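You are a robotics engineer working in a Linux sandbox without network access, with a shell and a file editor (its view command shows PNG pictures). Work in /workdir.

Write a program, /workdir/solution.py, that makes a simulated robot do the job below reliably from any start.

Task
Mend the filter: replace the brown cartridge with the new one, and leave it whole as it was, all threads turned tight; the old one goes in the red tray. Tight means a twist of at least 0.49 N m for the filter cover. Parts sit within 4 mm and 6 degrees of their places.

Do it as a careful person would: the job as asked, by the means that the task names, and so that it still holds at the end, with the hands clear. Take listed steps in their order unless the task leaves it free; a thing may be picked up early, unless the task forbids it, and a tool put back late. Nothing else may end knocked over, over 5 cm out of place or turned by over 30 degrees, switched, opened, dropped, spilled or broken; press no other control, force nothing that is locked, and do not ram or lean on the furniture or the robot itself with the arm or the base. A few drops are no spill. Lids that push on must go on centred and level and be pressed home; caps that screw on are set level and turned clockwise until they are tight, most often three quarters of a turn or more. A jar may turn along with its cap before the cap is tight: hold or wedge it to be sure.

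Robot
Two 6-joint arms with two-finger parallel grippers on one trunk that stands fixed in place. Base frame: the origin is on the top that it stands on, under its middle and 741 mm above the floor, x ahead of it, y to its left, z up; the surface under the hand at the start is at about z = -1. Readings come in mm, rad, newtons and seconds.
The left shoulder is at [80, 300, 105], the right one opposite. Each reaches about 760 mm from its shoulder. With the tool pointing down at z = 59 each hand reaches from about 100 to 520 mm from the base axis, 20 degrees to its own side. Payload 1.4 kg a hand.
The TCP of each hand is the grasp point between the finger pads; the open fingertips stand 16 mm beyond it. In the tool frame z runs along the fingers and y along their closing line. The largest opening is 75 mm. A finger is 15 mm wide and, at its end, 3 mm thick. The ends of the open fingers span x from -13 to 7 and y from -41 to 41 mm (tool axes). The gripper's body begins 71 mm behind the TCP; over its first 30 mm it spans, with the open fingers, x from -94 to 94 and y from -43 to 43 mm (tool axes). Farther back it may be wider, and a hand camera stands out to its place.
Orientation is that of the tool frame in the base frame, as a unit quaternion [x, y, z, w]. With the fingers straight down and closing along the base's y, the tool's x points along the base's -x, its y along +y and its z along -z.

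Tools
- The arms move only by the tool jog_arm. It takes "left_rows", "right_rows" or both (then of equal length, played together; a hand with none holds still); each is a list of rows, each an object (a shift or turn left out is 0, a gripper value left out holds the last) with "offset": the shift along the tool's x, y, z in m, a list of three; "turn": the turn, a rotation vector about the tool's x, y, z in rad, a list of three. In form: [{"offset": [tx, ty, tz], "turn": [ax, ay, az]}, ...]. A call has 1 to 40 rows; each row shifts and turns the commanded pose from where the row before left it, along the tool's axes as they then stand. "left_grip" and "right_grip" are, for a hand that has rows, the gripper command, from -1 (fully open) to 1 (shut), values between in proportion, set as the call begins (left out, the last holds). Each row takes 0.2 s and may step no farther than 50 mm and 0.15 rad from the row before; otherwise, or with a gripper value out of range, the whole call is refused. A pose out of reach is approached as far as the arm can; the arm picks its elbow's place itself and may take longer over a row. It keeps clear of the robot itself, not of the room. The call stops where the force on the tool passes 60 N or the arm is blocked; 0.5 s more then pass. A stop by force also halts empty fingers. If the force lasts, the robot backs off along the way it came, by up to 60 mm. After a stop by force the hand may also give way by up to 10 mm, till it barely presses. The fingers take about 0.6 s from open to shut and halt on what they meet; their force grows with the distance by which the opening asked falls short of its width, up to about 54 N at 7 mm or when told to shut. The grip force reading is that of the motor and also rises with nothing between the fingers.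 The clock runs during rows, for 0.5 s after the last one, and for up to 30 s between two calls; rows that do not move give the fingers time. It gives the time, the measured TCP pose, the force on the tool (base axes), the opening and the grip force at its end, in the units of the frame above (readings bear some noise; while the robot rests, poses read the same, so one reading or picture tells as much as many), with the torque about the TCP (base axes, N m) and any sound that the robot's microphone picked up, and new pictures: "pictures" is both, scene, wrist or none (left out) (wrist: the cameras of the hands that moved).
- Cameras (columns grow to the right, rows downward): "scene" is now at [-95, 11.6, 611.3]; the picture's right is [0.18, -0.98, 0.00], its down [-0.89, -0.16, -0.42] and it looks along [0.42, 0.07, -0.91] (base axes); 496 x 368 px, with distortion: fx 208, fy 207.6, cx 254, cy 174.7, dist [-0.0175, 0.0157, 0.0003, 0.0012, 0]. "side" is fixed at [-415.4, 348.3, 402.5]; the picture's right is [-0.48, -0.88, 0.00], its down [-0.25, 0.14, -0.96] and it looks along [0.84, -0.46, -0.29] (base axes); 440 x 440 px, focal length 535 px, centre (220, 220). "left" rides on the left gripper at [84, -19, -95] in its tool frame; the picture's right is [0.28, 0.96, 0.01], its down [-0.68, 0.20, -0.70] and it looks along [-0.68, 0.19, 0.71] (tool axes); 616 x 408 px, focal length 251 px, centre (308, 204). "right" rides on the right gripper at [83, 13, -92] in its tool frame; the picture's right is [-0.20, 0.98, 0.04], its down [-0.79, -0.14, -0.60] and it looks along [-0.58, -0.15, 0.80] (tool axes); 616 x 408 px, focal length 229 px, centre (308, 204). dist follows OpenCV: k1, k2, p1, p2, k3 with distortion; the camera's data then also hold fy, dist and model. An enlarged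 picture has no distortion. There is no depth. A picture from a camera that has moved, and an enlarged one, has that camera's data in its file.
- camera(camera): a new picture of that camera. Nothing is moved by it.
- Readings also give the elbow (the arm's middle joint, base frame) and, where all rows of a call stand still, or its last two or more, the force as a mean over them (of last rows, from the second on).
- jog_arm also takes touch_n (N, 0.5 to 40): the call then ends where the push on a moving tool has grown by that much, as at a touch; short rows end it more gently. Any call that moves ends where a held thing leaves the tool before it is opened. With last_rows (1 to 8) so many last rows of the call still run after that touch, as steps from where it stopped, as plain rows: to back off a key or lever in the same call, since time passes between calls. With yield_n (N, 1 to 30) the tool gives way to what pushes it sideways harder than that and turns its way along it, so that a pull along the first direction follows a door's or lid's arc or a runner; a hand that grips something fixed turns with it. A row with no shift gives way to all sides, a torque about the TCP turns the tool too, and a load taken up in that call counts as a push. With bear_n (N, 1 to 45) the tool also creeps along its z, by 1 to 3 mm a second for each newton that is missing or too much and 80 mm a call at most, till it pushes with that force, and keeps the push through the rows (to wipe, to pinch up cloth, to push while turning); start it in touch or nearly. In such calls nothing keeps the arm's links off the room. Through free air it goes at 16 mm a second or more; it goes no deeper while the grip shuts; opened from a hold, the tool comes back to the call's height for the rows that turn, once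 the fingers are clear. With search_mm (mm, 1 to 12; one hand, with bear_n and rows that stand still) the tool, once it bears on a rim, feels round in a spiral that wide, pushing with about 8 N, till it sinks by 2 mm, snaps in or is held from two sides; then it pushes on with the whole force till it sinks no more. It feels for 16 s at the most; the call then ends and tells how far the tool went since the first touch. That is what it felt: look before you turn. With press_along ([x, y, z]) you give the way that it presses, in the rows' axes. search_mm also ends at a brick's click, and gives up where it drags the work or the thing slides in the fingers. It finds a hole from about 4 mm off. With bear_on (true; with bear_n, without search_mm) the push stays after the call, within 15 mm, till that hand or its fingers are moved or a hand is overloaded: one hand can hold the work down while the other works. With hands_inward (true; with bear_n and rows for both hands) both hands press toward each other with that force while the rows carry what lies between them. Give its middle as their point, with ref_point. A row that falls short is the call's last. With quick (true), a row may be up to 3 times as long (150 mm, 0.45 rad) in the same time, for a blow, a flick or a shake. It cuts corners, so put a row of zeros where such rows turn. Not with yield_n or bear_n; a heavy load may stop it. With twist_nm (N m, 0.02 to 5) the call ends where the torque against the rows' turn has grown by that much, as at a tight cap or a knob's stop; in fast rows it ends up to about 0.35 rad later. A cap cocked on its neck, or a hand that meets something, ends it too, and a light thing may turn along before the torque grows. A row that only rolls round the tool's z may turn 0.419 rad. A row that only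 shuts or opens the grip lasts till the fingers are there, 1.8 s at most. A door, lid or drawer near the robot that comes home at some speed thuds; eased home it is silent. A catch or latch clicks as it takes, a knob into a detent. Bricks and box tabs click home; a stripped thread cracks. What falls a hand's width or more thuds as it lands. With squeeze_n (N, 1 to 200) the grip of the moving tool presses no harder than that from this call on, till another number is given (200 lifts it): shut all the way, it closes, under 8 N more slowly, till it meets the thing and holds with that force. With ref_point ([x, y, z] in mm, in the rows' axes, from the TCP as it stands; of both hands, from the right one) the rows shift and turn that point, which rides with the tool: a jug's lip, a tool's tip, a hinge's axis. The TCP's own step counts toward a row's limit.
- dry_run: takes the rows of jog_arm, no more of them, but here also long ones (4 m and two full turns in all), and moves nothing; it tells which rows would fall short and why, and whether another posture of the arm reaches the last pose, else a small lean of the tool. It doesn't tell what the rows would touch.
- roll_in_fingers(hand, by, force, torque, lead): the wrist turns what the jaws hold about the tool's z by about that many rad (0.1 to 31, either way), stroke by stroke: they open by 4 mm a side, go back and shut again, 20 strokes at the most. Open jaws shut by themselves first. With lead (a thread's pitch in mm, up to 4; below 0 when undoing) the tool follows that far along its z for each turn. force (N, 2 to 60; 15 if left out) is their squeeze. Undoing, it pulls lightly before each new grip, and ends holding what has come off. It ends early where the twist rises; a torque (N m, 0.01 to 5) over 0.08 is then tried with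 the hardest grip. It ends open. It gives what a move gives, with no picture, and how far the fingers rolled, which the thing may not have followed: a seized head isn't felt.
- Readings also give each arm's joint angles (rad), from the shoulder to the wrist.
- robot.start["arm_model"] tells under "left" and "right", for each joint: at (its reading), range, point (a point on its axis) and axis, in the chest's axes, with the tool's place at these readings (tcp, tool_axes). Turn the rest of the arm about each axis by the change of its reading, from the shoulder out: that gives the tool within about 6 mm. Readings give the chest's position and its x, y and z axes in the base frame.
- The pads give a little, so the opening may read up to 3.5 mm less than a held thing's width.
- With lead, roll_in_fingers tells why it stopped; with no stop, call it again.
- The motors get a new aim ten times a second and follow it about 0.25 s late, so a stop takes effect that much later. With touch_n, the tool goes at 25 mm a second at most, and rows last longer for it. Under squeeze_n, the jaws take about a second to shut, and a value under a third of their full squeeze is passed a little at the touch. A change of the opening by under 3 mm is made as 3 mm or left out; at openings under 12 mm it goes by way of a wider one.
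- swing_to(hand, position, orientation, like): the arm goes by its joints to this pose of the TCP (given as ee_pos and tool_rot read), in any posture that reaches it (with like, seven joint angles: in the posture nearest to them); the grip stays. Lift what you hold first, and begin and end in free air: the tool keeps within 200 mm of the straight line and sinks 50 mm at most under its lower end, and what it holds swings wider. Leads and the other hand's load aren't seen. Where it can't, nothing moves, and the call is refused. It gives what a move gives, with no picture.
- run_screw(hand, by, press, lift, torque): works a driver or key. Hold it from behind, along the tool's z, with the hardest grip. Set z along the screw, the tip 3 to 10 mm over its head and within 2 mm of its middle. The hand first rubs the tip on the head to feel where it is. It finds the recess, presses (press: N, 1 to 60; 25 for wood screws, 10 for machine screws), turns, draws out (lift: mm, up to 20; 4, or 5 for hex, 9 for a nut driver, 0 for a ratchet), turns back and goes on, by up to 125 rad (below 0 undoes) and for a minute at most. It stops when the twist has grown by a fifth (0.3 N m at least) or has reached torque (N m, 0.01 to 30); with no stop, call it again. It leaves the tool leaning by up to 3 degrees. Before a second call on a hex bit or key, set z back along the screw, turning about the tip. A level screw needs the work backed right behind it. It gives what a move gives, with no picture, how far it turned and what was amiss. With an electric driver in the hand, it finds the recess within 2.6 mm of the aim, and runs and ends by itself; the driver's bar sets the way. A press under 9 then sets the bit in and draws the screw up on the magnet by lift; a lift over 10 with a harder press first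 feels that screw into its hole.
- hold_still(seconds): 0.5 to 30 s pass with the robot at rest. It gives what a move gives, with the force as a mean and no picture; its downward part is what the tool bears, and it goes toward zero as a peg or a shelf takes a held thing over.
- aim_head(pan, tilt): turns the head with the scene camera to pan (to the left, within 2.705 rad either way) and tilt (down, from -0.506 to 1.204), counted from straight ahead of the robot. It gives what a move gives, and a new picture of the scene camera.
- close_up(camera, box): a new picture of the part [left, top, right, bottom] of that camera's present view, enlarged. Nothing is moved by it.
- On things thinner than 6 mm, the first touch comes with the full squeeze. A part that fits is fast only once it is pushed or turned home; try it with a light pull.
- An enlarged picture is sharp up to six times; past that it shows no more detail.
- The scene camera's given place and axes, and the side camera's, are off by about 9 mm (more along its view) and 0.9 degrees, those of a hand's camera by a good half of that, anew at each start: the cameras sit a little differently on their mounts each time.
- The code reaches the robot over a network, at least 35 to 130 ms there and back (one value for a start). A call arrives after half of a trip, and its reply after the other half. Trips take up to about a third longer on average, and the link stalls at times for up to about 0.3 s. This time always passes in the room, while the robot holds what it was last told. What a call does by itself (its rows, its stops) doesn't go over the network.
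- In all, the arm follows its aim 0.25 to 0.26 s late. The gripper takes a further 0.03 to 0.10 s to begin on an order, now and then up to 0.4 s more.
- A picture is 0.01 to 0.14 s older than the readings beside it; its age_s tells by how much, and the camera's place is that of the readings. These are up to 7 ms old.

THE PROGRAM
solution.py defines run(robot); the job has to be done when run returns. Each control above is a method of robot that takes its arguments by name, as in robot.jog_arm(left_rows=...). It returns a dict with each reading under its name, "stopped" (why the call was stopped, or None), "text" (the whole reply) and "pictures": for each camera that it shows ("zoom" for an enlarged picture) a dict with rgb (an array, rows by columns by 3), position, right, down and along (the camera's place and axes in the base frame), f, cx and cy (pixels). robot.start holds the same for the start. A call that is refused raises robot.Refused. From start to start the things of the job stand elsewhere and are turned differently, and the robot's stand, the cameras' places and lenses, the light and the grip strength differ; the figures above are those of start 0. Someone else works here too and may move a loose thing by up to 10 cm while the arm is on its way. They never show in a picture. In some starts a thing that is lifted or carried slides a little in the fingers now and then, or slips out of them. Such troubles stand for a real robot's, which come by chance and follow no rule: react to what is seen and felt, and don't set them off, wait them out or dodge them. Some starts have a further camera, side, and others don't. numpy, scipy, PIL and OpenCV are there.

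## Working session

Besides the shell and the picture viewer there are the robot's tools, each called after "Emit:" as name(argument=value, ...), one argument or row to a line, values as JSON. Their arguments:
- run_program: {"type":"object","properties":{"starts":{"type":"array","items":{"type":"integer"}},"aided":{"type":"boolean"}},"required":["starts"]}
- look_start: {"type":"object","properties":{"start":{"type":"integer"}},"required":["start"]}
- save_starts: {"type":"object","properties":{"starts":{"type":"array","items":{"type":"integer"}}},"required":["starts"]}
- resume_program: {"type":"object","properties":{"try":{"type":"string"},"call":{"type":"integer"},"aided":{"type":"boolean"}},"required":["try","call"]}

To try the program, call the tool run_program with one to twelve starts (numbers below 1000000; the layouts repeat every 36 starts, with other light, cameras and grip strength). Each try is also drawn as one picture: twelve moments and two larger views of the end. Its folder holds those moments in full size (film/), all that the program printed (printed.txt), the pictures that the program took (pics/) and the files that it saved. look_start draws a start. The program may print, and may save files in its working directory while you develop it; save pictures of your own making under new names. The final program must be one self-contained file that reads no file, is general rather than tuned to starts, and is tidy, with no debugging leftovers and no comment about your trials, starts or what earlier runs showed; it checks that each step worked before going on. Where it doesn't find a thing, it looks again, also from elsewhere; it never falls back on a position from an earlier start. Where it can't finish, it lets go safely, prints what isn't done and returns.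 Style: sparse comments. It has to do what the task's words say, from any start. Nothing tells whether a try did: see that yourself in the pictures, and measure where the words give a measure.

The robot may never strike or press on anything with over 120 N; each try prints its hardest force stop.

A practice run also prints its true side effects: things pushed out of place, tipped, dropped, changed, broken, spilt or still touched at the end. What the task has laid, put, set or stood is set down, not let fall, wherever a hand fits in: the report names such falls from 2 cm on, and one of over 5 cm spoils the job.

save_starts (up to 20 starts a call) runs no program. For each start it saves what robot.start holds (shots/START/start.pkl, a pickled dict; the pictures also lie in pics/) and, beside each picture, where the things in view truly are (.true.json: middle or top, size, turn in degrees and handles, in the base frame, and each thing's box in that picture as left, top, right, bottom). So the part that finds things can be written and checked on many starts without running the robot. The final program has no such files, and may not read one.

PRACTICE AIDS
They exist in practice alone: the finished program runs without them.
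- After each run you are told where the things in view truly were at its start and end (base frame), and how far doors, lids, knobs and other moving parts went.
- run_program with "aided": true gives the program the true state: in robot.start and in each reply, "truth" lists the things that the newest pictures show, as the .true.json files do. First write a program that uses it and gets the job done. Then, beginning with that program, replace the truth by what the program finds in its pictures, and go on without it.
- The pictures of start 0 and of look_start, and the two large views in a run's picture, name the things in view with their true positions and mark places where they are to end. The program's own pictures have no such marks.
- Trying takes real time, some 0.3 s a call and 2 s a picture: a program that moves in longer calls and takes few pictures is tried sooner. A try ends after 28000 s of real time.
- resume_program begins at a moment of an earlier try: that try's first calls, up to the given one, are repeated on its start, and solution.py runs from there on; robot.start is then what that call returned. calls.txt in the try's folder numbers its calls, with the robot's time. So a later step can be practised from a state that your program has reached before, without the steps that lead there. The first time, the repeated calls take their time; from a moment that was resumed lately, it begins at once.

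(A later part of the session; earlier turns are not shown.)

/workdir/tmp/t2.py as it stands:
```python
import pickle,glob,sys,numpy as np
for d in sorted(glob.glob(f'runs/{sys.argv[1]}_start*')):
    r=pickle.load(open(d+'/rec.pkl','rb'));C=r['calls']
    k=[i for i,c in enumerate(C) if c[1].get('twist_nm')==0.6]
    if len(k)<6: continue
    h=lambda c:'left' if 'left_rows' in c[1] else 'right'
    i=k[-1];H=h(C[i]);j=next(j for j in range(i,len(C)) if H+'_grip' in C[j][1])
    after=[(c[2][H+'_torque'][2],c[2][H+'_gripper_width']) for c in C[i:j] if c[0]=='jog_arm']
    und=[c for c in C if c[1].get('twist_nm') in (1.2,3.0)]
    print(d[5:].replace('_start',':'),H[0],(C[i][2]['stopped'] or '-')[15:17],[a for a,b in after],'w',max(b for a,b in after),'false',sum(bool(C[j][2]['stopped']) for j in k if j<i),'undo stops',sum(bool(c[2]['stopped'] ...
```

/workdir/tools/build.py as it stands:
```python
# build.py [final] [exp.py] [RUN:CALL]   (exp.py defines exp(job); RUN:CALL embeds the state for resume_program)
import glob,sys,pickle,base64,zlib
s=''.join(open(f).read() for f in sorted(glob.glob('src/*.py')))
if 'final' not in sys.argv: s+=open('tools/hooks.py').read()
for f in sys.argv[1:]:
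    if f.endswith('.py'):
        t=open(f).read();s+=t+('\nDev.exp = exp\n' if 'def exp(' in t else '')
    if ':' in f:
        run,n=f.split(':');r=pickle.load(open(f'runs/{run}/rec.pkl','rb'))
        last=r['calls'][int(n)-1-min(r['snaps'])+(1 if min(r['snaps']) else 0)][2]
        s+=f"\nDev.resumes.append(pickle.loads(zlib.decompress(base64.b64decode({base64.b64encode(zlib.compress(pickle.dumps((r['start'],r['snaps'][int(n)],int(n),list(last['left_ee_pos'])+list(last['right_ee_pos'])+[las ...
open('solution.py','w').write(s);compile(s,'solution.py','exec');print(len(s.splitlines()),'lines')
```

Emit:
run_program(
  starts=[222,223,224,225,226,227,228,229,231,232,233,234],
  aided=true,
)

```text
start 222: the program ran to its end; ended at 941 s after 547 calls; force stops 0; side effects: none; picture: runs/040_start222/film.png
truly, at the start (base frame, mm): cartridge middle [360.0, -263.0, 56.0], turned 161.0 degrees; yellow guide plug middle [311.0, -122.0, 142.0], turned -101.0 degrees; filter cover middle [311.0, -122.0, 105.0], turned -101.0 degrees; brown cartridge middle [311.0, -122.0, 76.0], turned -101.0 degrees; scrap top [341.0, 101.0, -3.0], turned -130.0 degrees; leaflet middle [589.0, -201.0, 126.0], turned -105.0 degrees; red tray middle [341.0, 101.0, 11.0], turned -130.0 degrees
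truly, at the end (base frame, mm): cartridge middle [312.0, -121.0, 76.0], turned -168.0 degrees; yellow guide plug middle [312.0, -121.0, 142.0], turned -119.0 degrees; filter cover middle [311.0, -122.0, 105.0], turned -61.0 degrees; brown cartridge middle [344.0, 103.0, 60.0], turned -60.0 degrees; scrap top [341.0, 101.0, -3.0], turned -130.0 degrees; red tray middle [341.0, 101.0, 11.0], turned -130.0 degrees; leaflet middle [589.0, -201.0, 126.0], turned -105.0 degrees
The filter is mended.

start 223: the program ran to its end; ended at 932 s after 575 calls; force stops 0; side effects: none; picture: runs/040_start223/film.png
truly, at the start (base frame, mm): cartridge middle [162.0, -99.0, 59.0], turned -9.0 degrees; yellow guide plug middle [346.0, -65.0, 145.0], turned -96.0 degrees; filter cover middle [346.0, -65.0, 107.0], turned -96.0 degrees; brown cartridge middle [346.0, -65.0, 79.0], turned -96.0 degrees; scrap top [231.0, 166.0, 0.0], turned -101.0 degrees; red tray middle [231.0, 166.0, 14.0], turned -101.0 degrees; leaflet middle [605.0, -31.0, 129.0], turned -91.0 degrees
truly, at the end (base frame, mm): cartridge middle [348.0, -65.0, 79.0], turned 21.0 degrees; yellow guide plug middle [347.0, -65.0, 145.0], turned -106.0 degrees; filter cover middle [346.0, -65.0, 107.0], turned -31.0 degrees; brown cartridge middle [233.0, 166.0, 63.0], turned -75.0 degrees; scrap top [231.0, 166.0, 0.0], turned -101.0 degrees; red tray middle [231.0, 166.0, 14.0], turned -101.0 degrees; leaflet middle [605.0, -31.0, 129.0], turned -91.0 degrees
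The filter is mended.

start 224: the program ran to its end; ended at 939 s after 575 calls; force stops 0; side effects: none; picture: runs/040_start224/film.png
truly, at the start (base frame, mm): cartridge middle [140.0, -164.0, 53.0], turned -89.0 degrees; yellow guide plug middle [338.0, 7.0, 139.0], turned -90.0 degrees; filter cover middle [338.0, 7.0, 102.0], turned -90.0 degrees; brown cartridge middle [338.0, 7.0, 73.0], turned -90.0 degrees; scrap top [355.0, 210.0, -6.0], turned -91.0 degrees; red tray middle [355.0, 210.0, 8.0], turned -91.0 degrees; leaflet middle [606.0, -70.0, 123.0], turned -105.0 degrees
truly, at the end (base frame, mm): cartridge middle [338.0, 6.0, 73.0], turned -42.0 degrees; yellow guide plug middle [339.0, 7.0, 139.0], turned -135.0 degrees; filter cover middle [338.0, 7.0, 102.0], turned -31.0 degrees; brown cartridge middle [364.0, 202.0, 57.0], turned -60.0 degrees; scrap top [355.0, 209.0, -6.0], turned -91.0 degrees; red tray middle [355.0, 209.0, 8.0], turned -91.0 degrees; leaflet middle [606.0, -70.0, 123.0], turned -105.0 degrees
The filter is mended.

start 225: the program ran to its end; ended at 938 s after 575 calls; force stops 0; side effects: none; picture: runs/040_start225/film.png
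truly, at the start (base frame, mm): cartridge middle [380.0, -217.0, 59.0], turned -157.0 degrees; yellow guide plug middle [369.0, -95.0, 145.0], turned -86.0 degrees; filter cover middle [369.0, -95.0, 107.0], turned -86.0 degrees; brown cartridge middle [369.0, -95.0, 79.0], turned -86.0 degrees; scrap top [289.0, 185.0, 0.0], turned -71.0 degrees; red tray middle [289.0, 185.0, 14.0], turned -71.0 degrees; leaflet middle [550.0, -60.0, 129.0], turned -85.0 degrees
truly, at the end (base frame, mm): cartridge middle [370.0, -96.0, 79.0], turned -142.0 degrees; yellow guide plug middle [370.0, -96.0, 145.0], turned -46.0 degrees; filter cover middle [369.0, -95.0, 107.0], turned -46.0 degrees; brown cartridge middle [296.0, 183.0, 63.0], turned -46.0 degrees; scrap top [289.0, 185.0, 0.0], turned -71.0 degrees; red tray middle [289.0, 185.0, 14.0], turned -71.0 degrees; leaflet middle [550.0, -60.0, 129.0], turned -85.0 degrees
Mishap: the guide plug is not where it was.
The filter is mended.

start 226: the program ran to its end; ended at 909 s after 568 calls; force stops 0; side effects: none; picture: runs/040_start226/film.png
truly, at the start (base frame, mm): cartridge middle [234.0, -201.0, 55.0], turned 98.0 degrees; yellow guide plug middle [339.0, -43.0, 141.0], turned -99.0 degrees; filter cover middle [339.0, -43.0, 104.0], turned -99.0 degrees; brown cartridge middle [339.0, -43.0, 75.0], turned -99.0 degrees; scrap top [345.0, 238.0, -3.0], turned -97.0 degrees; red tray middle [345.0, 238.0, 10.0], turned -97.0 degrees; leaflet middle [590.0, -169.0, 125.0], turned -116.0 degrees
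truly, at the end (base frame, mm): cartridge middle [340.0, -42.0, 75.0], turned 113.0 degrees; yellow guide plug middle [339.0, -42.0, 141.0], turned -92.0 degrees; filter cover middle [339.0, -43.0, 104.0], turned -32.0 degrees; brown cartridge middle [355.0, 234.0, 59.0], turned -50.0 degrees; scrap top [345.0, 238.0, -3.0], turned -97.0 degrees; red tray middle [345.0, 238.0, 10.0], turned -97.0 degrees; leaflet middle [590.0, -169.0, 125.0], turned -116.0 degrees
The filter is mended.

start 227: the program ran to its end; ended at 1124 s after 647 calls; force stops 0; side effects: none; picture: runs/040_start227/film.png
truly, at the start (base frame, mm): cartridge middle [238.0, -348.0, 62.0], turned 139.0 degrees; yellow guide plug middle [383.0, -165.0, 148.0], turned -81.0 degrees; filter cover middle [383.0, -165.0, 111.0], turned -81.0 degrees; brown cartridge middle [383.0, -165.0, 82.0], turned -81.0 degrees; scrap top [213.0, 103.0, 3.0], turned -73.0 degrees; leaflet middle [556.0, -89.0, 132.0], turned -83.0 degrees; red tray middle [213.0, 103.0, 17.0], turned -73.0 degrees
truly, at the end (base frame, mm): cartridge middle [383.0, -165.0, 82.0], turned -161.0 degrees; yellow guide plug middle [384.0, -164.0, 148.0], turned -90.0 degrees; filter cover middle [383.0, -165.0, 111.0], turned 30.0 degrees; brown cartridge middle [213.0, 105.0, 66.0], turned -30.0 degrees; scrap top [213.0, 103.0, 3.0], turned -73.0 degrees; red tray middle [213.0, 103.0, 17.0], turned -73.0 degrees; leaflet middle [556.0, -89.0, 132.0], turned -83.0 degrees
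The filter is mended.

start 228: the program ran to its end; ended at 924 s after 562 calls; force stops 0; side effects: none; picture: runs/040_start228/film.png
truly, at the start (base frame, mm): cartridge middle [370.0, -235.0, 58.0], turned 152.0 degrees; yellow guide plug middle [324.0, -34.0, 144.0], turned -100.0 degrees; filter cover middle [324.0, -34.0, 107.0], turned -100.0 degrees; brown cartridge middle [324.0, -34.0, 78.0], turned -100.0 degrees; scrap top [227.0, 180.0, 0.0], turned -59.0 degrees; leaflet middle [556.0, -132.0, 128.0], turned -99.0 degrees; red tray middle [227.0, 180.0, 13.0], turned -59.0 degrees
truly, at the end (base frame, mm): cartridge middle [325.0, -32.0, 78.0], turned -178.0 degrees; yellow guide plug middle [326.0, -33.0, 144.0], turned 8.0 degrees; filter cover middle [324.0, -34.0, 107.0], turned -45.0 degrees; brown cartridge middle [226.0, 178.0, 62.0], turned -67.0 degrees; scrap top [227.0, 180.0, 0.0], turned -59.0 degrees; red tray middle [227.0, 180.0, 13.0], turned -59.0 degrees; leaflet middle [556.0, -132.0, 128.0], turned -99.0 degrees
The filter is mended.

start 229: the program ran to its end; ended at 940 s after 572 calls; force stops 0; side effects: none; picture: runs/040_start229/film.png
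truly, at the start (base frame, mm): cartridge middle [226.0, -68.0, 57.0], turned -49.0 degrees; yellow guide plug middle [322.0, -57.0, 143.0], turned -96.0 degrees; filter cover middle [322.0, -57.0, 106.0], turned -96.0 degrees; brown cartridge middle [322.0, -57.0, 77.0], turned -96.0 degrees; scrap top [244.0, 232.0, -1.0], turned -122.0 degrees; red tray middle [244.0, 232.0, 12.0], turned -122.0 degrees; leaflet middle [614.0, -85.0, 127.0], turned -100.0 degrees
truly, at the end (base frame, mm): cartridge middle [323.0, -57.0, 77.0], turned -50.0 degrees; yellow guide plug middle [324.0, -57.0, 143.0], turned -89.0 degrees; filter cover middle [322.0, -57.0, 106.0], turned -43.0 degrees; brown cartridge middle [247.0, 237.0, 61.0], turned 21.0 degrees; scrap top [244.0, 232.0, -1.0], turned -122.0 degrees; red tray middle [244.0, 232.0, 12.0], turned -122.0 degrees; leaflet middle [614.0, -85.0, 127.0], turned -100.0 degrees
The filter is mended.

start 231: the program ran to its end; ended at 944 s after 545 calls; force stops 0; side effects: none; picture: runs/040_start231/film.png
truly, at the start (base frame, mm): cartridge middle [128.0, -215.0, 54.0], turned 88.0 degrees; yellow guide plug middle [318.0, -78.0, 140.0], turned -100.0 degrees; filter cover middle [318.0, -78.0, 102.0], turned -100.0 degrees; brown cartridge middle [318.0, -78.0, 74.0], turned -100.0 degrees; scrap top [233.0, 104.0, -5.0], turned -121.0 degrees; red tray middle [233.0, 104.0, 9.0], turned -121.0 degrees; leaflet middle [571.0, -43.0, 124.0], turned -92.0 degrees
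truly, at the end (base frame, mm): cartridge middle [319.0, -78.0, 74.0], turned 151.0 degrees; yellow guide plug middle [320.0, -77.0, 140.0], turned -119.0 degrees; filter cover middle [318.0, -78.0, 102.0], turned -47.0 degrees; brown cartridge middle [233.0, 102.0, 58.0], turned -75.0 degrees; red tray middle [233.0, 103.0, 9.0], turned -121.0 degrees; leaflet middle [571.0, -43.0, 124.0], turned -92.0 degrees
The filter is mended.

start 232: the program ran to its end; ended at 942 s after 553 calls; force stops 0; side effects: none; picture: runs/040_start232/film.png
truly, at the start (base frame, mm): cartridge middle [292.0, -188.0, 61.0], turned 144.0 degrees; yellow guide plug middle [302.0, -73.0, 147.0], turned -104.0 degrees; filter cover middle [302.0, -73.0, 110.0], turned -104.0 degrees; brown cartridge middle [302.0, -73.0, 81.0], turned -104.0 degrees; scrap top [267.0, 138.0, 3.0], turned -119.0 degrees; red tray middle [267.0, 138.0, 16.0], turned -119.0 degrees; leaflet middle [581.0, -50.0, 131.0], turned -106.0 degrees
truly, at the end (base frame, mm): cartridge middle [303.0, -73.0, 81.0], turned 144.0 degrees; yellow guide plug middle [303.0, -74.0, 147.0], turned -90.0 degrees; filter cover middle [302.0, -73.0, 110.0], turned -46.0 degrees; brown cartridge middle [269.0, 135.0, 65.0], turned -75.0 degrees; scrap top [267.0, 138.0, 3.0], turned -119.0 degrees; red tray middle [267.0, 138.0, 16.0], turned -119.0 degrees; leaflet middle [581.0, -50.0, 131.0], turned -106.0 degrees
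The filter is mended.

start 233: the program ran to its end; ended at 937 s after 577 calls; force stops 0; side effects: none; picture: runs/040_start233/film.png
truly, at the start (base frame, mm): cartridge middle [321.0, -106.0, 55.0], turned 44.0 degrees; yellow guide plug middle [370.0, 84.0, 141.0], turned -90.0 degrees; filter cover middle [370.0, 84.0, 104.0], turned -90.0 degrees; brown cartridge middle [370.0, 84.0, 75.0], turned -90.0 degrees; scrap top [331.0, 338.0, -3.0], turned -89.0 degrees; red tray middle [331.0, 338.0, 10.0], turned -89.0 degrees; leaflet middle [595.0, 165.0, 125.0], turned -91.0 degrees
truly, at the end (base frame, mm): cartridge middle [369.0, 83.0, 75.0], turned 59.0 degrees; yellow guide plug middle [368.0, 83.0, 141.0], turned -89.0 degrees; filter cover middle [370.0, 84.0, 104.0], turned -18.0 degrees; brown cartridge middle [336.0, 339.0, 59.0], turned -45.0 degrees; scrap top [331.0, 338.0, -3.0], turned -89.0 degrees; red tray middle [331.0, 338.0, 10.0], turned -89.0 degrees; leaflet middle [595.0, 165.0, 125.0], turned -91.0 degrees
The filter is mended.

start 234: the program ran to its end; ended at 926 s after 559 calls; force stops 0; side effects: none; picture: runs/040_start234/film.png
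truly, at the start (base frame, mm): cartridge middle [250.0, -77.0, 62.0], turned -157.0 degrees; yellow guide plug middle [364.0, 59.0, 148.0], turned -95.0 degrees; filter cover middle [364.0, 59.0, 111.0], turned -95.0 degrees; brown cartridge middle [364.0, 59.0, 82.0], turned -95.0 degrees; scrap top [259.0, 297.0, 3.0], turned -56.0 degrees; red tray middle [259.0, 297.0, 17.0], turned -56.0 degrees; leaflet middle [638.0, 133.0, 132.0], turned -103.0 degrees
truly, at the end (base frame, mm): cartridge middle [366.0, 60.0, 82.0], turned -157.0 degrees; yellow guide plug middle [365.0, 59.0, 148.0], turned -118.0 degrees; filter cover middle [364.0, 59.0, 111.0], turned -29.0 degrees; brown cartridge middle [267.0, 297.0, 66.0], turned -29.0 degrees; scrap top [261.0, 297.0, 3.0], turned -56.0 degrees; red tray middle [261.0, 297.0, 17.0], turned -56.0 degrees; leaflet middle [638.0, 133.0, 132.0], turned -103.0 degrees
The filter is mended.
```

```bash
cd /workdir && python3 tmp/t2.py 040 | cut -c1-120; python3 tools/build.py final && mkdir -p old/v5 && cp src/*.py solution.py old/v5/ && grep -n -i "truth\|open(\|pickle\|Dev\.\|start [0-9]\|run 0" solution.py
```

```text
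040:222 l 16 [-0.07, 0.6, 0.93, 1.4, 0.49] w 15.8 false 0 undo stops 0
040:223 l 12 [0.28, 0.77, 1.24, 0.5] w 15.8 false 0 undo stops 0
040:224 l 11 [-0.07, 0.67, 0.81, 0.87, 0.84, 0.88, 0.89, 0.86, 1.09, 1.34, 0.64] w 15.9 false 0 undo stops 0
040:225 l 15 [-0.04, 0.73, 1.19, 1.59, 0.53] w 15.7 false 0 undo stops 0
040:226 l 13 [0.0, 0.64, 1.13, 1.36, 0.51] w 15.9 false 0 undo stops 0
040:227 r 20 [0.26, 0.77, 1.09, 1.26, 0.72] w 16.3 false 0 undo stops 0
040:228 l 14 [-0.32, 0.67, 0.94, 0.96, 1.0, 0.96, 0.99, 0.99, 1.19, 1.44, 0.44] w 16.0 false 0 undo stops 0
040:229 l 14 [-0.13, 0.64, 0.72, 0.72, 0.75, 1.01, 1.39, 0.52] w 15.6 false 0 undo stops 0
040:231 l 15 [0.13, 0.67, 0.99, 1.4, 0.4] w 16.0 false 0 undo stops 0
040:232 l 16 [0.18, 0.72, 1.07, 1.28, 0.53] w 16.0 false 0 undo stops 0
040:233 l 13 [-0.09, 1.2, 1.35, 0.48] w 16.4 false 0 undo stops 0
040:234 l 14 [0.1, 0.65, 1.06, 1.24, 0.52] w 16.0 false 0 undo stops 0
1842 lines
```

Emit:
run_program(
  starts=[20,21,22,23,24,25,26,27,28],
)

```text
start 20: the program ran to its end; ended at 938 s after 561 calls; force stops 0; side effects: none; picture: runs/041_start20/film.png
truly, at the start (base frame, mm): cartridge middle [236.0, -196.0, 55.0], turned 54.0 degrees; yellow guide plug middle [303.0, 16.0, 141.0], turned -95.0 degrees; filter cover middle [303.0, 16.0, 103.0], turned -95.0 degrees; brown cartridge middle [303.0, 16.0, 75.0], turned -95.0 degrees; scrap top [281.0, 221.0, -4.0], turned -80.0 degrees; red tray middle [281.0, 221.0, 10.0], turned -80.0 degrees; leaflet middle [546.0, 37.0, 125.0], turned -101.0 degrees
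truly, at the end (base frame, mm): cartridge middle [304.0, 16.0, 75.0], turned 84.0 degrees; yellow guide plug middle [305.0, 15.0, 141.0], turned -105.0 degrees; filter cover middle [303.0, 16.0, 103.0], turned -29.0 degrees; brown cartridge middle [285.0, 220.0, 59.0], turned -45.0 degrees; scrap top [281.0, 221.0, -4.0], turned -80.0 degrees; red tray middle [281.0, 221.0, 10.0], turned -80.0 degrees; leaflet middle [546.0, 37.0, 125.0], turned -101.0 degrees
The filter is mended.

start 21: the program ran to its end; ended at 914 s after 552 calls; force stops 0; side effects: none; picture: runs/041_start21/film.png
truly, at the start (base frame, mm): cartridge middle [370.0, -231.0, 54.0], turned 173.0 degrees; yellow guide plug middle [356.0, -31.0, 140.0], turned -80.0 degrees; filter cover middle [356.0, -31.0, 103.0], turned -80.0 degrees; brown cartridge middle [356.0, -31.0, 74.0], turned -80.0 degrees; scrap top [296.0, 266.0, -4.0], turned -87.0 degrees; red tray middle [296.0, 266.0, 9.0], turned -87.0 degrees; leaflet middle [633.0, -68.0, 124.0], turned -71.0 degrees
truly, at the end (base frame, mm): cartridge middle [355.0, -32.0, 74.0], turned -157.0 degrees; yellow guide plug middle [355.0, -33.0, 140.0], turned -74.0 degrees; filter cover middle [356.0, -31.0, 103.0], turned -47.0 degrees; brown cartridge middle [311.0, 256.0, 58.0], turned -18.0 degrees; scrap top [296.0, 266.0, -4.0], turned -87.0 degrees; red tray middle [296.0, 266.0, 9.0], turned -87.0 degrees
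The filter is mended.

start 22: the program ran to its end; ended at 1018 s after 642 calls; force stops 0; side effects: none; picture: runs/041_start22/film.png
truly, at the start (base frame, mm): cartridge middle [395.0, -37.0, 58.0], turned 7.0 degrees; yellow guide plug middle [404.0, -152.0, 144.0], turned -79.0 degrees; filter cover middle [404.0, -152.0, 107.0], turned -79.0 degrees; brown cartridge middle [404.0, -152.0, 78.0], turned -79.0 degrees; scrap top [191.0, 85.0, -1.0], turned -87.0 degrees; red tray middle [191.0, 85.0, 13.0], turned -87.0 degrees; leaflet middle [636.0, -56.0, 128.0], turned -91.0 degrees
truly, at the end (base frame, mm): cartridge middle [405.0, -151.0, 78.0], turned -9.0 degrees; yellow guide plug middle [403.0, -152.0, 144.0], turned -125.0 degrees; filter cover middle [404.0, -152.0, 107.0], turned -61.0 degrees; brown cartridge middle [193.0, 93.0, 62.0], turned -30.0 degrees; scrap top [191.0, 85.0, -1.0], turned -87.0 degrees; red tray middle [191.0, 85.0, 13.0], turned -87.0 degrees
Mishap: the guide plug is not where it was.
The filter is mended.

start 23: the program ran to its end; ended at 905 s after 573 calls; force stops 0; side effects: none; picture: runs/041_start23/film.png
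truly, at the start (base frame, mm): cartridge middle [285.0, -154.0, 56.0], turned 47.0 degrees; yellow guide plug middle [297.0, 20.0, 142.0], turned -60.0 degrees; filter cover middle [297.0, 20.0, 104.0], turned -60.0 degrees; brown cartridge middle [297.0, 20.0, 76.0], turned -60.0 degrees; scrap top [249.0, 214.0, -3.0], turned -48.0 degrees; red tray middle [249.0, 214.0, 11.0], turned -48.0 degrees; leaflet middle [630.0, 68.0, 126.0], turned -62.0 degrees
truly, at the end (base frame, mm): cartridge middle [298.0, 19.0, 76.0], turned 61.0 degrees; yellow guide plug middle [298.0, 18.0, 142.0], turned -45.0 degrees; filter cover middle [297.0, 20.0, 104.0], turned -32.0 degrees; brown cartridge middle [251.0, 217.0, 60.0], turned -31.0 degrees; scrap top [249.0, 214.0, -3.0], turned -48.0 degrees; red tray middle [249.0, 214.0, 11.0], turned -48.0 degrees
The filter is mended.

start 24: the program ran to its end; ended at 974 s after 609 calls; force stops 0; side effects: none; picture: runs/041_start24/film.png
truly, at the start (base frame, mm): cartridge middle [219.0, -342.0, 62.0], turned -130.0 degrees; yellow guide plug middle [256.0, -23.0, 148.0], turned -93.0 degrees; filter cover middle [256.0, -23.0, 111.0], turned -93.0 degrees; brown cartridge middle [256.0, -23.0, 82.0], turned -93.0 degrees; scrap top [259.0, 222.0, 3.0], turned -40.0 degrees; red tray middle [259.0, 222.0, 17.0], turned -40.0 degrees; leaflet middle [482.0, -86.0, 132.0], turned -94.0 degrees
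truly, at the end (base frame, mm): cartridge middle [256.0, -22.0, 82.0], turned -24.0 degrees; yellow guide plug middle [257.0, -21.0, 148.0], turned -88.0 degrees; filter cover middle [256.0, -23.0, 111.0], turned -55.0 degrees; brown cartridge middle [262.0, 226.0, 66.0], turned -60.0 degrees; scrap top [259.0, 222.0, 3.0], turned -40.0 degrees; red tray middle [259.0, 222.0, 17.0], turned -40.0 degrees; leaflet middle [482.0, -86.0, 132.0], turned -94.0 degrees
Mishap: the cover slipped out of the left hand.
The filter is mended.

start 25: the program ran to its end; ended at 918 s after 564 calls; force stops 0; side effects: none; picture: runs/041_start25/film.png
truly, at the start (base frame, mm): cartridge middle [252.0, -186.0, 53.0], turned 68.0 degrees; yellow guide plug middle [372.0, -140.0, 139.0], turned -59.0 degrees; filter cover middle [372.0, -140.0, 102.0], turned -59.0 degrees; brown cartridge middle [372.0, -140.0, 73.0], turned -59.0 degrees; scrap top [198.0, 143.0, -5.0], turned -66.0 degrees; red tray middle [198.0, 143.0, 8.0], turned -66.0 degrees; leaflet middle [601.0, -59.0, 123.0], turned -74.0 degrees
truly, at the end (base frame, mm): cartridge middle [373.0, -140.0, 73.0], turned 68.0 degrees; yellow guide plug middle [372.0, -141.0, 139.0], turned -60.0 degrees; filter cover middle [372.0, -140.0, 102.0], turned 43.0 degrees; brown cartridge middle [201.0, 142.0, 57.0], turned -2.0 degrees; scrap top [198.0, 143.0, -5.0], turned -66.0 degrees; red tray middle [198.0, 143.0, 8.0], turned -66.0 degrees; leaflet middle [601.0, -59.0, 123.0], turned -74.0 degrees
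The filter is mended.

start 26: the program ran to its end; ended at 948 s after 571 calls; force stops 0; side effects: none; picture: runs/041_start26/film.png
truly, at the start (base frame, mm): cartridge middle [283.0, -58.0, 60.0], turned 40.0 degrees; yellow guide plug middle [339.0, 74.0, 146.0], turned -85.0 degrees; filter cover middle [339.0, 74.0, 109.0], turned -85.0 degrees; brown cartridge middle [339.0, 74.0, 80.0], turned -85.0 degrees; scrap top [261.0, 324.0, 2.0], turned -103.0 degrees; red tray middle [261.0, 324.0, 15.0], turned -103.0 degrees; leaflet middle [581.0, 108.0, 130.0], turned -67.0 degrees
truly, at the end (base frame, mm): cartridge middle [341.0, 75.0, 80.0], turned 40.0 degrees; yellow guide plug middle [340.0, 75.0, 146.0], turned -90.0 degrees; filter cover middle [339.0, 74.0, 109.0], turned -28.0 degrees; brown cartridge middle [266.0, 324.0, 64.0], turned -14.0 degrees; scrap top [261.0, 324.0, 2.0], turned -103.0 degrees; red tray middle [261.0, 324.0, 15.0], turned -103.0 degrees; leaflet middle [581.0, 108.0, 130.0], turned -67.0 degrees
The filter is mended.

start 27: the program ran to its end; ended at 928 s after 564 calls; force stops 0; side effects: none; picture: runs/041_start27/film.png
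truly, at the start (base frame, mm): cartridge middle [199.0, -34.0, 60.0], turned 64.0 degrees; yellow guide plug middle [406.0, 140.0, 146.0], turned -143.0 degrees; filter cover middle [406.0, 140.0, 109.0], turned -143.0 degrees; brown cartridge middle [406.0, 140.0, 80.0], turned -143.0 degrees; scrap top [453.0, 382.0, 1.0], turned -179.0 degrees; red tray middle [453.0, 382.0, 15.0], turned -179.0 degrees; leaflet middle [509.0, -108.0, 130.0], turned -136.0 degrees
truly, at the end (base frame, mm): cartridge middle [407.0, 141.0, 80.0], turned 50.0 degrees; yellow guide plug middle [407.0, 142.0, 146.0], turned -150.0 degrees; filter cover middle [406.0, 140.0, 109.0], turned -14.0 degrees; brown cartridge middle [457.0, 382.0, 64.0], turned -90.0 degrees; scrap top [453.0, 382.0, 1.0], turned -179.0 degrees; red tray middle [453.0, 382.0, 15.0], turned -179.0 degrees; leaflet middle [509.0, -108.0, 130.0], turned -136.0 degrees
The filter is mended.

start 28: the program ran to its end; ended at 891 s after 556 calls; force stops 0; side effects: none; picture: runs/041_start28/film.png
truly, at the start (base frame, mm): cartridge middle [232.0, -80.0, 61.0], turned 18.0 degrees; yellow guide plug middle [336.0, -45.0, 147.0], turned -95.0 degrees; filter cover middle [336.0, -45.0, 110.0], turned -95.0 degrees; brown cartridge middle [336.0, -45.0, 81.0], turned -95.0 degrees; scrap top [200.0, 136.0, 3.0], turned -121.0 degrees; leaflet middle [591.0, -186.0, 131.0], turned -86.0 degrees; red tray middle [200.0, 136.0, 16.0], turned -121.0 degrees
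truly, at the end (base frame, mm): cartridge middle [337.0, -44.0, 81.0], turned 17.0 degrees; yellow guide plug middle [336.0, -44.0, 147.0], turned -91.0 degrees; filter cover middle [336.0, -45.0, 110.0], turned -32.0 degrees; brown cartridge middle [200.0, 133.0, 65.0], turned -75.0 degrees; scrap top [200.0, 136.0, 3.0], turned -121.0 degrees; red tray middle [200.0, 136.0, 16.0], turned -121.0 degrees; leaflet middle [591.0, -186.0, 131.0], turned -86.0 degrees
The filter is mended.
```

```bash
cd /workdir; ls runs/041_start24 | head; tail -32 runs/041_start24/calls.txt | cut -c1-160 | head -14; cat runs/041_start24/printed.txt
```

```text
calls.txt
film
film.png
pics
printed.txt
solution.py
578 925.7 s jog_arm
579 927.0 s jog_arm
580 928.4 s jog_arm
581 935.5 s jog_arm
582 936.3 s jog_arm
583 937.0 s swing_to
584 938.4 s jog_arm
585 940.9 s jog_arm
586 945.5 s jog_arm
587 950.5 s jog_arm
588 950.5 s camera
589 953.0 s jog_arm
590 954.5 s jog_arm
591 956.0 s jog_arm
Mishap: the cover slipped out of the left hand.
The filter is mended.
```

View /workdir/runs/041_start24/film.png

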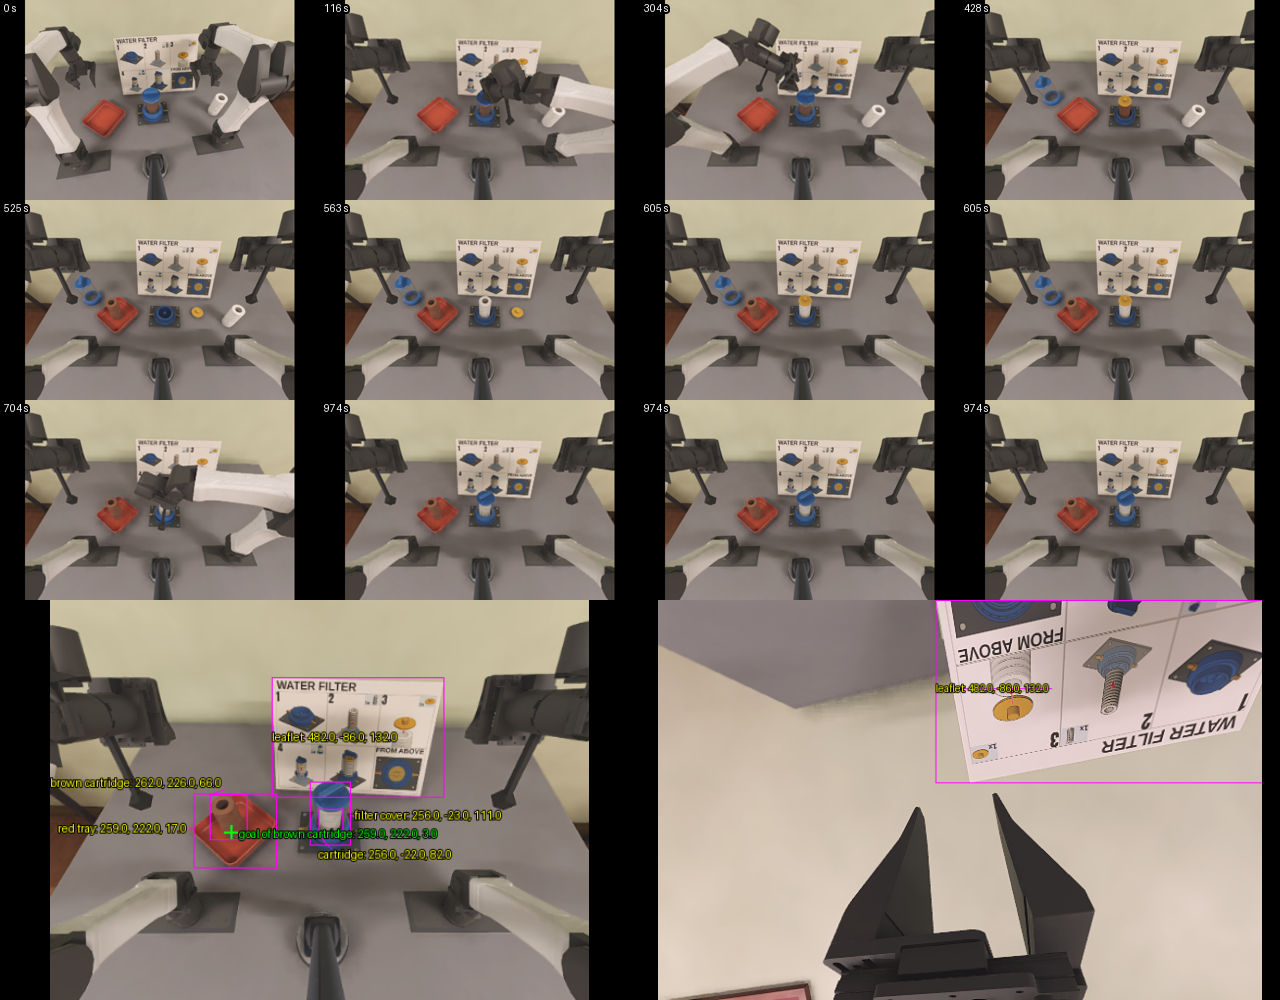

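Emit:
run_program(
  starts=[50,29,30,31,32,33,34,35],
)

```text
start 50: the simulator could not run this start; take another

start 29: the program ran to its end; ended at 920 s after 570 calls; force stops 0; side effects: none; picture: runs/042_start29/film.png
truly, at the start (base frame, mm): cartridge middle [264.0, -117.0, 56.0], turned -175.0 degrees; yellow guide plug middle [374.0, -71.0, 142.0], turned -83.0 degrees; filter cover middle [374.0, -71.0, 104.0], turned -83.0 degrees; brown cartridge middle [374.0, -71.0, 76.0], turned -83.0 degrees; scrap top [203.0, 114.0, -3.0], turned -92.0 degrees; red tray middle [203.0, 114.0, 11.0], turned -92.0 degrees; leaflet middle [647.0, -75.0, 126.0], turned -78.0 degrees
truly, at the end (base frame, mm): cartridge middle [373.0, -72.0, 76.0], turned -160.0 degrees; yellow guide plug middle [374.0, -72.0, 142.0], turned -90.0 degrees; filter cover middle [374.0, -71.0, 104.0], turned -31.0 degrees; brown cartridge middle [211.0, 111.0, 60.0], turned -45.0 degrees; scrap top [203.0, 114.0, -3.0], turned -92.0 degrees; red tray middle [203.0, 114.0, 11.0], turned -92.0 degrees
The filter is mended.

start 30: the program ran to its end; ended at 902 s after 568 calls; force stops 0; side effects: none; picture: runs/042_start30/film.png
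truly, at the start (base frame, mm): cartridge middle [330.0, -185.0, 59.0], turned 107.0 degrees; yellow guide plug middle [357.0, -77.0, 145.0], turned -91.0 degrees; filter cover middle [357.0, -77.0, 108.0], turned -91.0 degrees; brown cartridge middle [357.0, -77.0, 79.0], turned -91.0 degrees; scrap top [205.0, 94.0, 1.0], turned -67.0 degrees; leaflet middle [542.0, -69.0, 129.0], turned -88.0 degrees; red tray middle [205.0, 94.0, 14.0], turned -67.0 degrees
truly, at the end (base frame, mm): cartridge middle [359.0, -76.0, 79.0], turned 106.0 degrees; yellow guide plug middle [358.0, -76.0, 145.0], turned -91.0 degrees; filter cover middle [357.0, -77.0, 108.0], turned -55.0 degrees; brown cartridge middle [203.0, 92.0, 63.0], turned -91.0 degrees; red tray middle [205.0, 94.0, 14.0], turned -67.0 degrees; leaflet middle [542.0, -69.0, 129.0], turned -88.0 degrees
The filter is mended.

start 31: the program ran to its end; ended at 916 s after 569 calls; force stops 0; side effects: none; picture: runs/042_start31/film.png
truly, at the start (base frame, mm): cartridge middle [340.0, -141.0, 60.0], turned -74.0 degrees; yellow guide plug middle [363.0, 43.0, 146.0], turned -87.0 degrees; filter cover middle [363.0, 43.0, 108.0], turned -87.0 degrees; brown cartridge middle [363.0, 43.0, 80.0], turned -87.0 degrees; scrap top [319.0, 240.0, 1.0], turned -83.0 degrees; red tray middle [319.0, 240.0, 15.0], turned -83.0 degrees; leaflet middle [537.0, 119.0, 130.0], turned -86.0 degrees
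truly, at the end (base frame, mm): cartridge middle [364.0, 44.0, 80.0], turned -44.0 degrees; yellow guide plug middle [364.0, 43.0, 146.0], turned -90.0 degrees; filter cover middle [363.0, 43.0, 108.0], turned -32.0 degrees; brown cartridge middle [325.0, 238.0, 64.0], turned -61.0 degrees; scrap top [322.0, 239.0, 1.0], turned -83.0 degrees; red tray middle [322.0, 239.0, 15.0], turned -83.0 degrees; leaflet middle [537.0, 119.0, 130.0], turned -86.0 degrees
The filter is mended.

start 32: the program ran to its end; ended at 946 s after 582 calls; force stops 0; side effects: none; picture: runs/042_start32/film.png
truly, at the start (base frame, mm): cartridge middle [380.0, -73.0, 53.0], turned 31.0 degrees; yellow guide plug middle [303.0, 124.0, 139.0], turned -83.0 degrees; filter cover middle [303.0, 124.0, 102.0], turned -83.0 degrees; brown cartridge middle [303.0, 124.0, 73.0], turned -83.0 degrees; scrap top [324.0, 384.0, -5.0], turned -74.0 degrees; red tray middle [324.0, 384.0, 8.0], turned -74.0 degrees; leaflet middle [589.0, 44.0, 123.0], turned -94.0 degrees
truly, at the end (base frame, mm): cartridge middle [305.0, 124.0, 73.0], turned 46.0 degrees; yellow guide plug middle [304.0, 125.0, 139.0], turned -48.0 degrees; filter cover middle [303.0, 124.0, 102.0], turned -17.0 degrees; brown cartridge middle [328.0, 379.0, 57.0], turned -16.0 degrees; scrap top [324.0, 384.0, -5.0], turned -74.0 degrees; red tray middle [324.0, 384.0, 8.0], turned -74.0 degrees; leaflet middle [589.0, 44.0, 123.0], turned -94.0 degrees
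Mishap: the guide plug is not where it was.
The filter is mended.

start 33: the program ran to its end; ended at 928 s after 567 calls; force stops 0; side effects: none; picture: runs/042_start33/film.png
truly, at the start (base frame, mm): cartridge middle [260.0, -352.0, 60.0], turned -57.0 degrees; yellow guide plug middle [331.0, -111.0, 146.0], turned -101.0 degrees; filter cover middle [331.0, -111.0, 109.0], turned -101.0 degrees; brown cartridge middle [331.0, -111.0, 80.0], turned -101.0 degrees; scrap top [344.0, 191.0, 2.0], turned -89.0 degrees; red tray middle [344.0, 191.0, 15.0], turned -89.0 degrees; leaflet middle [576.0, -238.0, 130.0], turned -92.0 degrees
truly, at the end (base frame, mm): cartridge middle [332.0, -111.0, 80.0], turned 18.0 degrees; yellow guide plug middle [332.0, -110.0, 146.0], turned -119.0 degrees; filter cover middle [331.0, -111.0, 109.0], turned -49.0 degrees; brown cartridge middle [355.0, 181.0, 64.0], turned -38.0 degrees; scrap top [344.0, 191.0, 2.0], turned -89.0 degrees; red tray middle [344.0, 191.0, 15.0], turned -89.0 degrees; leaflet middle [576.0, -238.0, 130.0], turned -92.0 degrees
The filter is mended.

start 34: the program ran to its end; ended at 917 s after 549 calls; force stops 0; side effects: none; picture: runs/042_start34/film.png
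truly, at the start (base frame, mm): cartridge middle [211.0, -232.0, 60.0], turned 68.0 degrees; yellow guide plug middle [306.0, -111.0, 146.0], turned -101.0 degrees; filter cover middle [306.0, -111.0, 109.0], turned -101.0 degrees; brown cartridge middle [306.0, -111.0, 80.0], turned -101.0 degrees; scrap top [291.0, 121.0, 1.0], turned -82.0 degrees; leaflet middle [491.0, -167.0, 130.0], turned -100.0 degrees; red tray middle [291.0, 121.0, 15.0], turned -82.0 degrees
truly, at the end (base frame, mm): cartridge middle [308.0, -111.0, 80.0], turned 97.0 degrees; yellow guide plug middle [307.0, -111.0, 146.0], turned -16.0 degrees; filter cover middle [306.0, -111.0, 109.0], turned -60.0 degrees; brown cartridge middle [294.0, 119.0, 64.0], turned -74.0 degrees; scrap top [291.0, 121.0, 1.0], turned -82.0 degrees; leaflet middle [491.0, -167.0, 130.0], turned -100.0 degrees; red tray middle [291.0, 121.0, 15.0], turned -82.0 degrees
The filter is mended.

start 35: the program ran to its end; ended at 887 s after 540 calls; force stops 0; side effects: none; picture: runs/042_start35/film.png
truly, at the start (base frame, mm): cartridge middle [298.0, -115.0, 58.0], turned 167.0 degrees; yellow guide plug middle [323.0, 37.0, 144.0], turned -82.0 degrees; filter cover middle [323.0, 37.0, 107.0], turned -82.0 degrees; brown cartridge middle [323.0, 37.0, 78.0], turned -82.0 degrees; scrap top [254.0, 191.0, 0.0], turned -84.0 degrees; red tray middle [254.0, 191.0, 13.0], turned -84.0 degrees; leaflet middle [522.0, -13.0, 128.0], turned -84.0 degrees
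truly, at the end (base frame, mm): cartridge middle [323.0, 38.0, 78.0], turned 167.0 degrees; yellow guide plug middle [324.0, 40.0, 144.0], turned -74.0 degrees; filter cover middle [323.0, 37.0, 107.0], turned -30.0 degrees; brown cartridge middle [252.0, 188.0, 62.0], turned -34.0 degrees; red tray middle [254.0, 191.0, 13.0], turned -84.0 degrees; leaflet middle [522.0, -13.0, 128.0], turned -84.0 degrees
The filter is mended.
```

```bash
cd /workdir && for d in runs/041_* runs/042_*; do [ -f $d/solution.py ] && cmp solution.py $d/solution.py; done; echo compared; grep -c -i "truth\|open(\|pickle\|Dev\." solution.py; python3 - <<'E'
import glob,cv2,numpy as np
ims=[]
for f in sorted(glob.glob('runs/04[12]_start*/film.png')):
    im=cv2.imread(f)[630:950,130:510].copy()
    cv2.putText(im,f.split('start')[1].split('/')[0],(6,310),0,0.9,(255,255,255),2);ims.append(im)
print(len(ims))
cv2.imwrite('tmp/ends.png',np.vstack([np.hstack(ims[k:k+4]) for k in range(0,16,4)]))
E
```

```text
compared
0
16
```

View /workdir/tmp/ends.png

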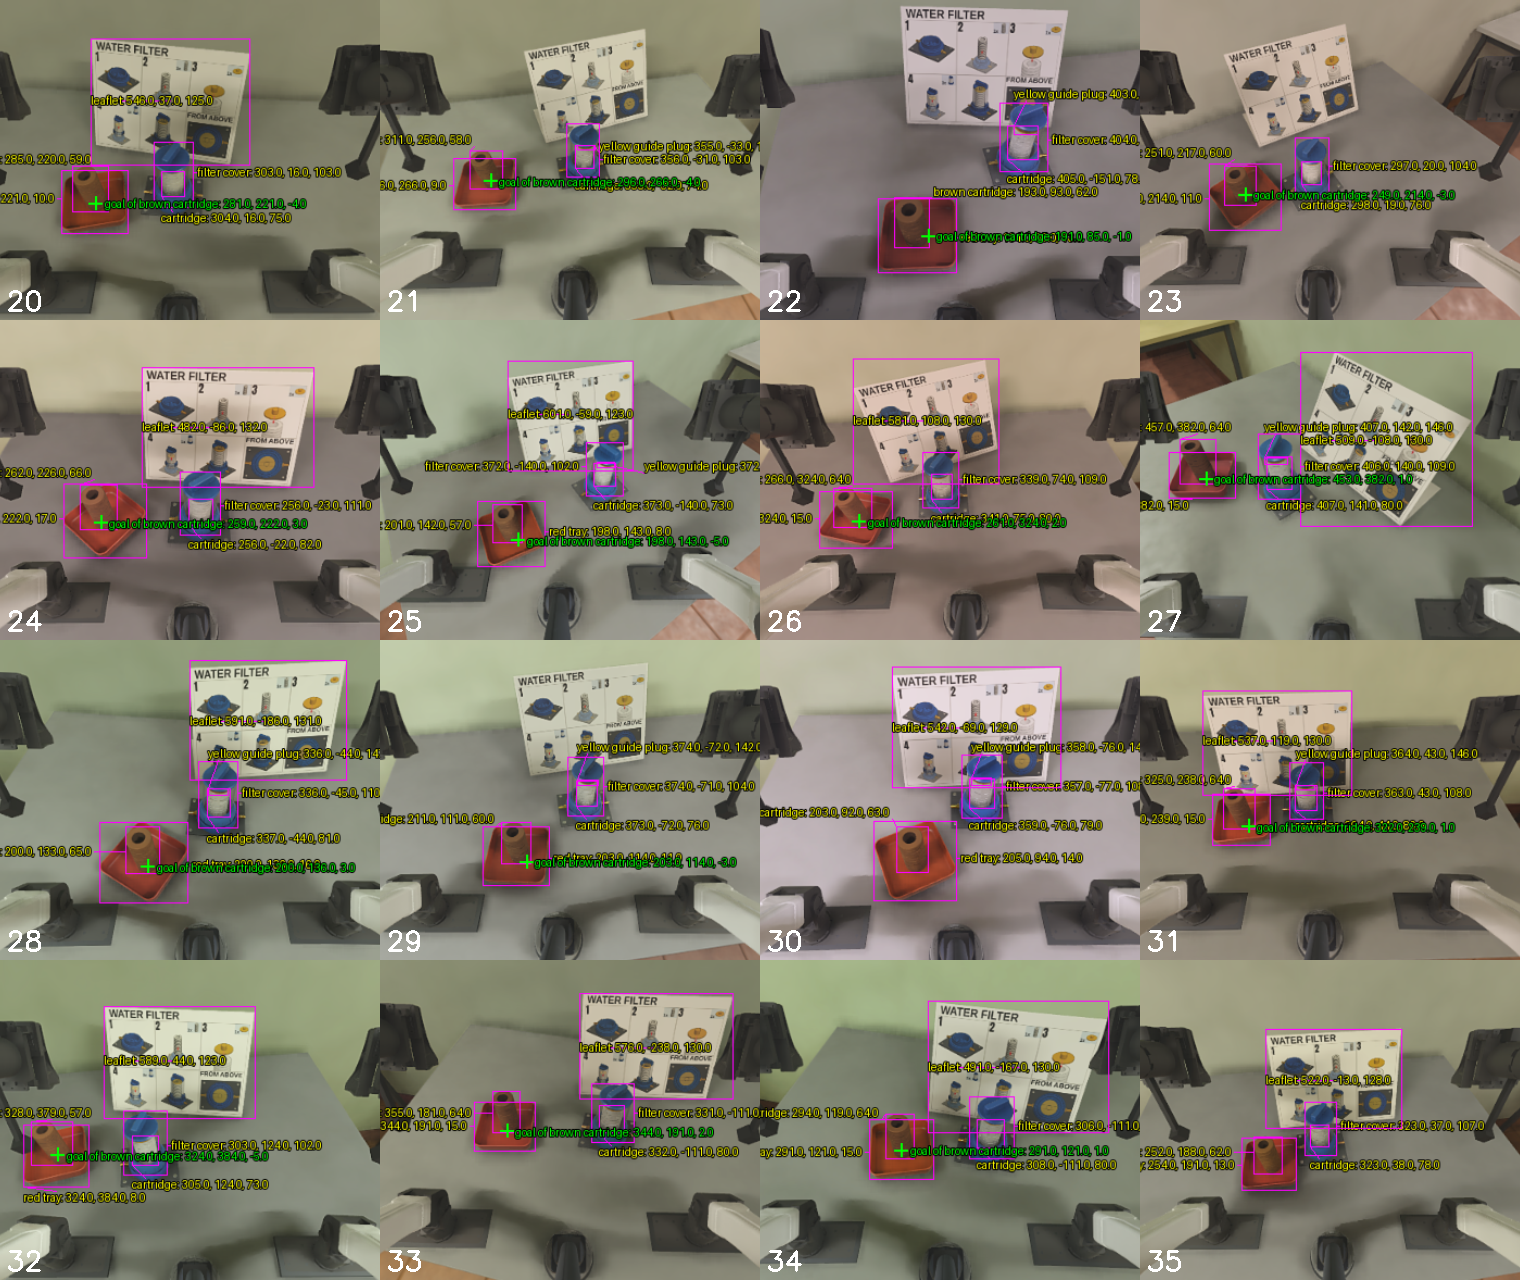

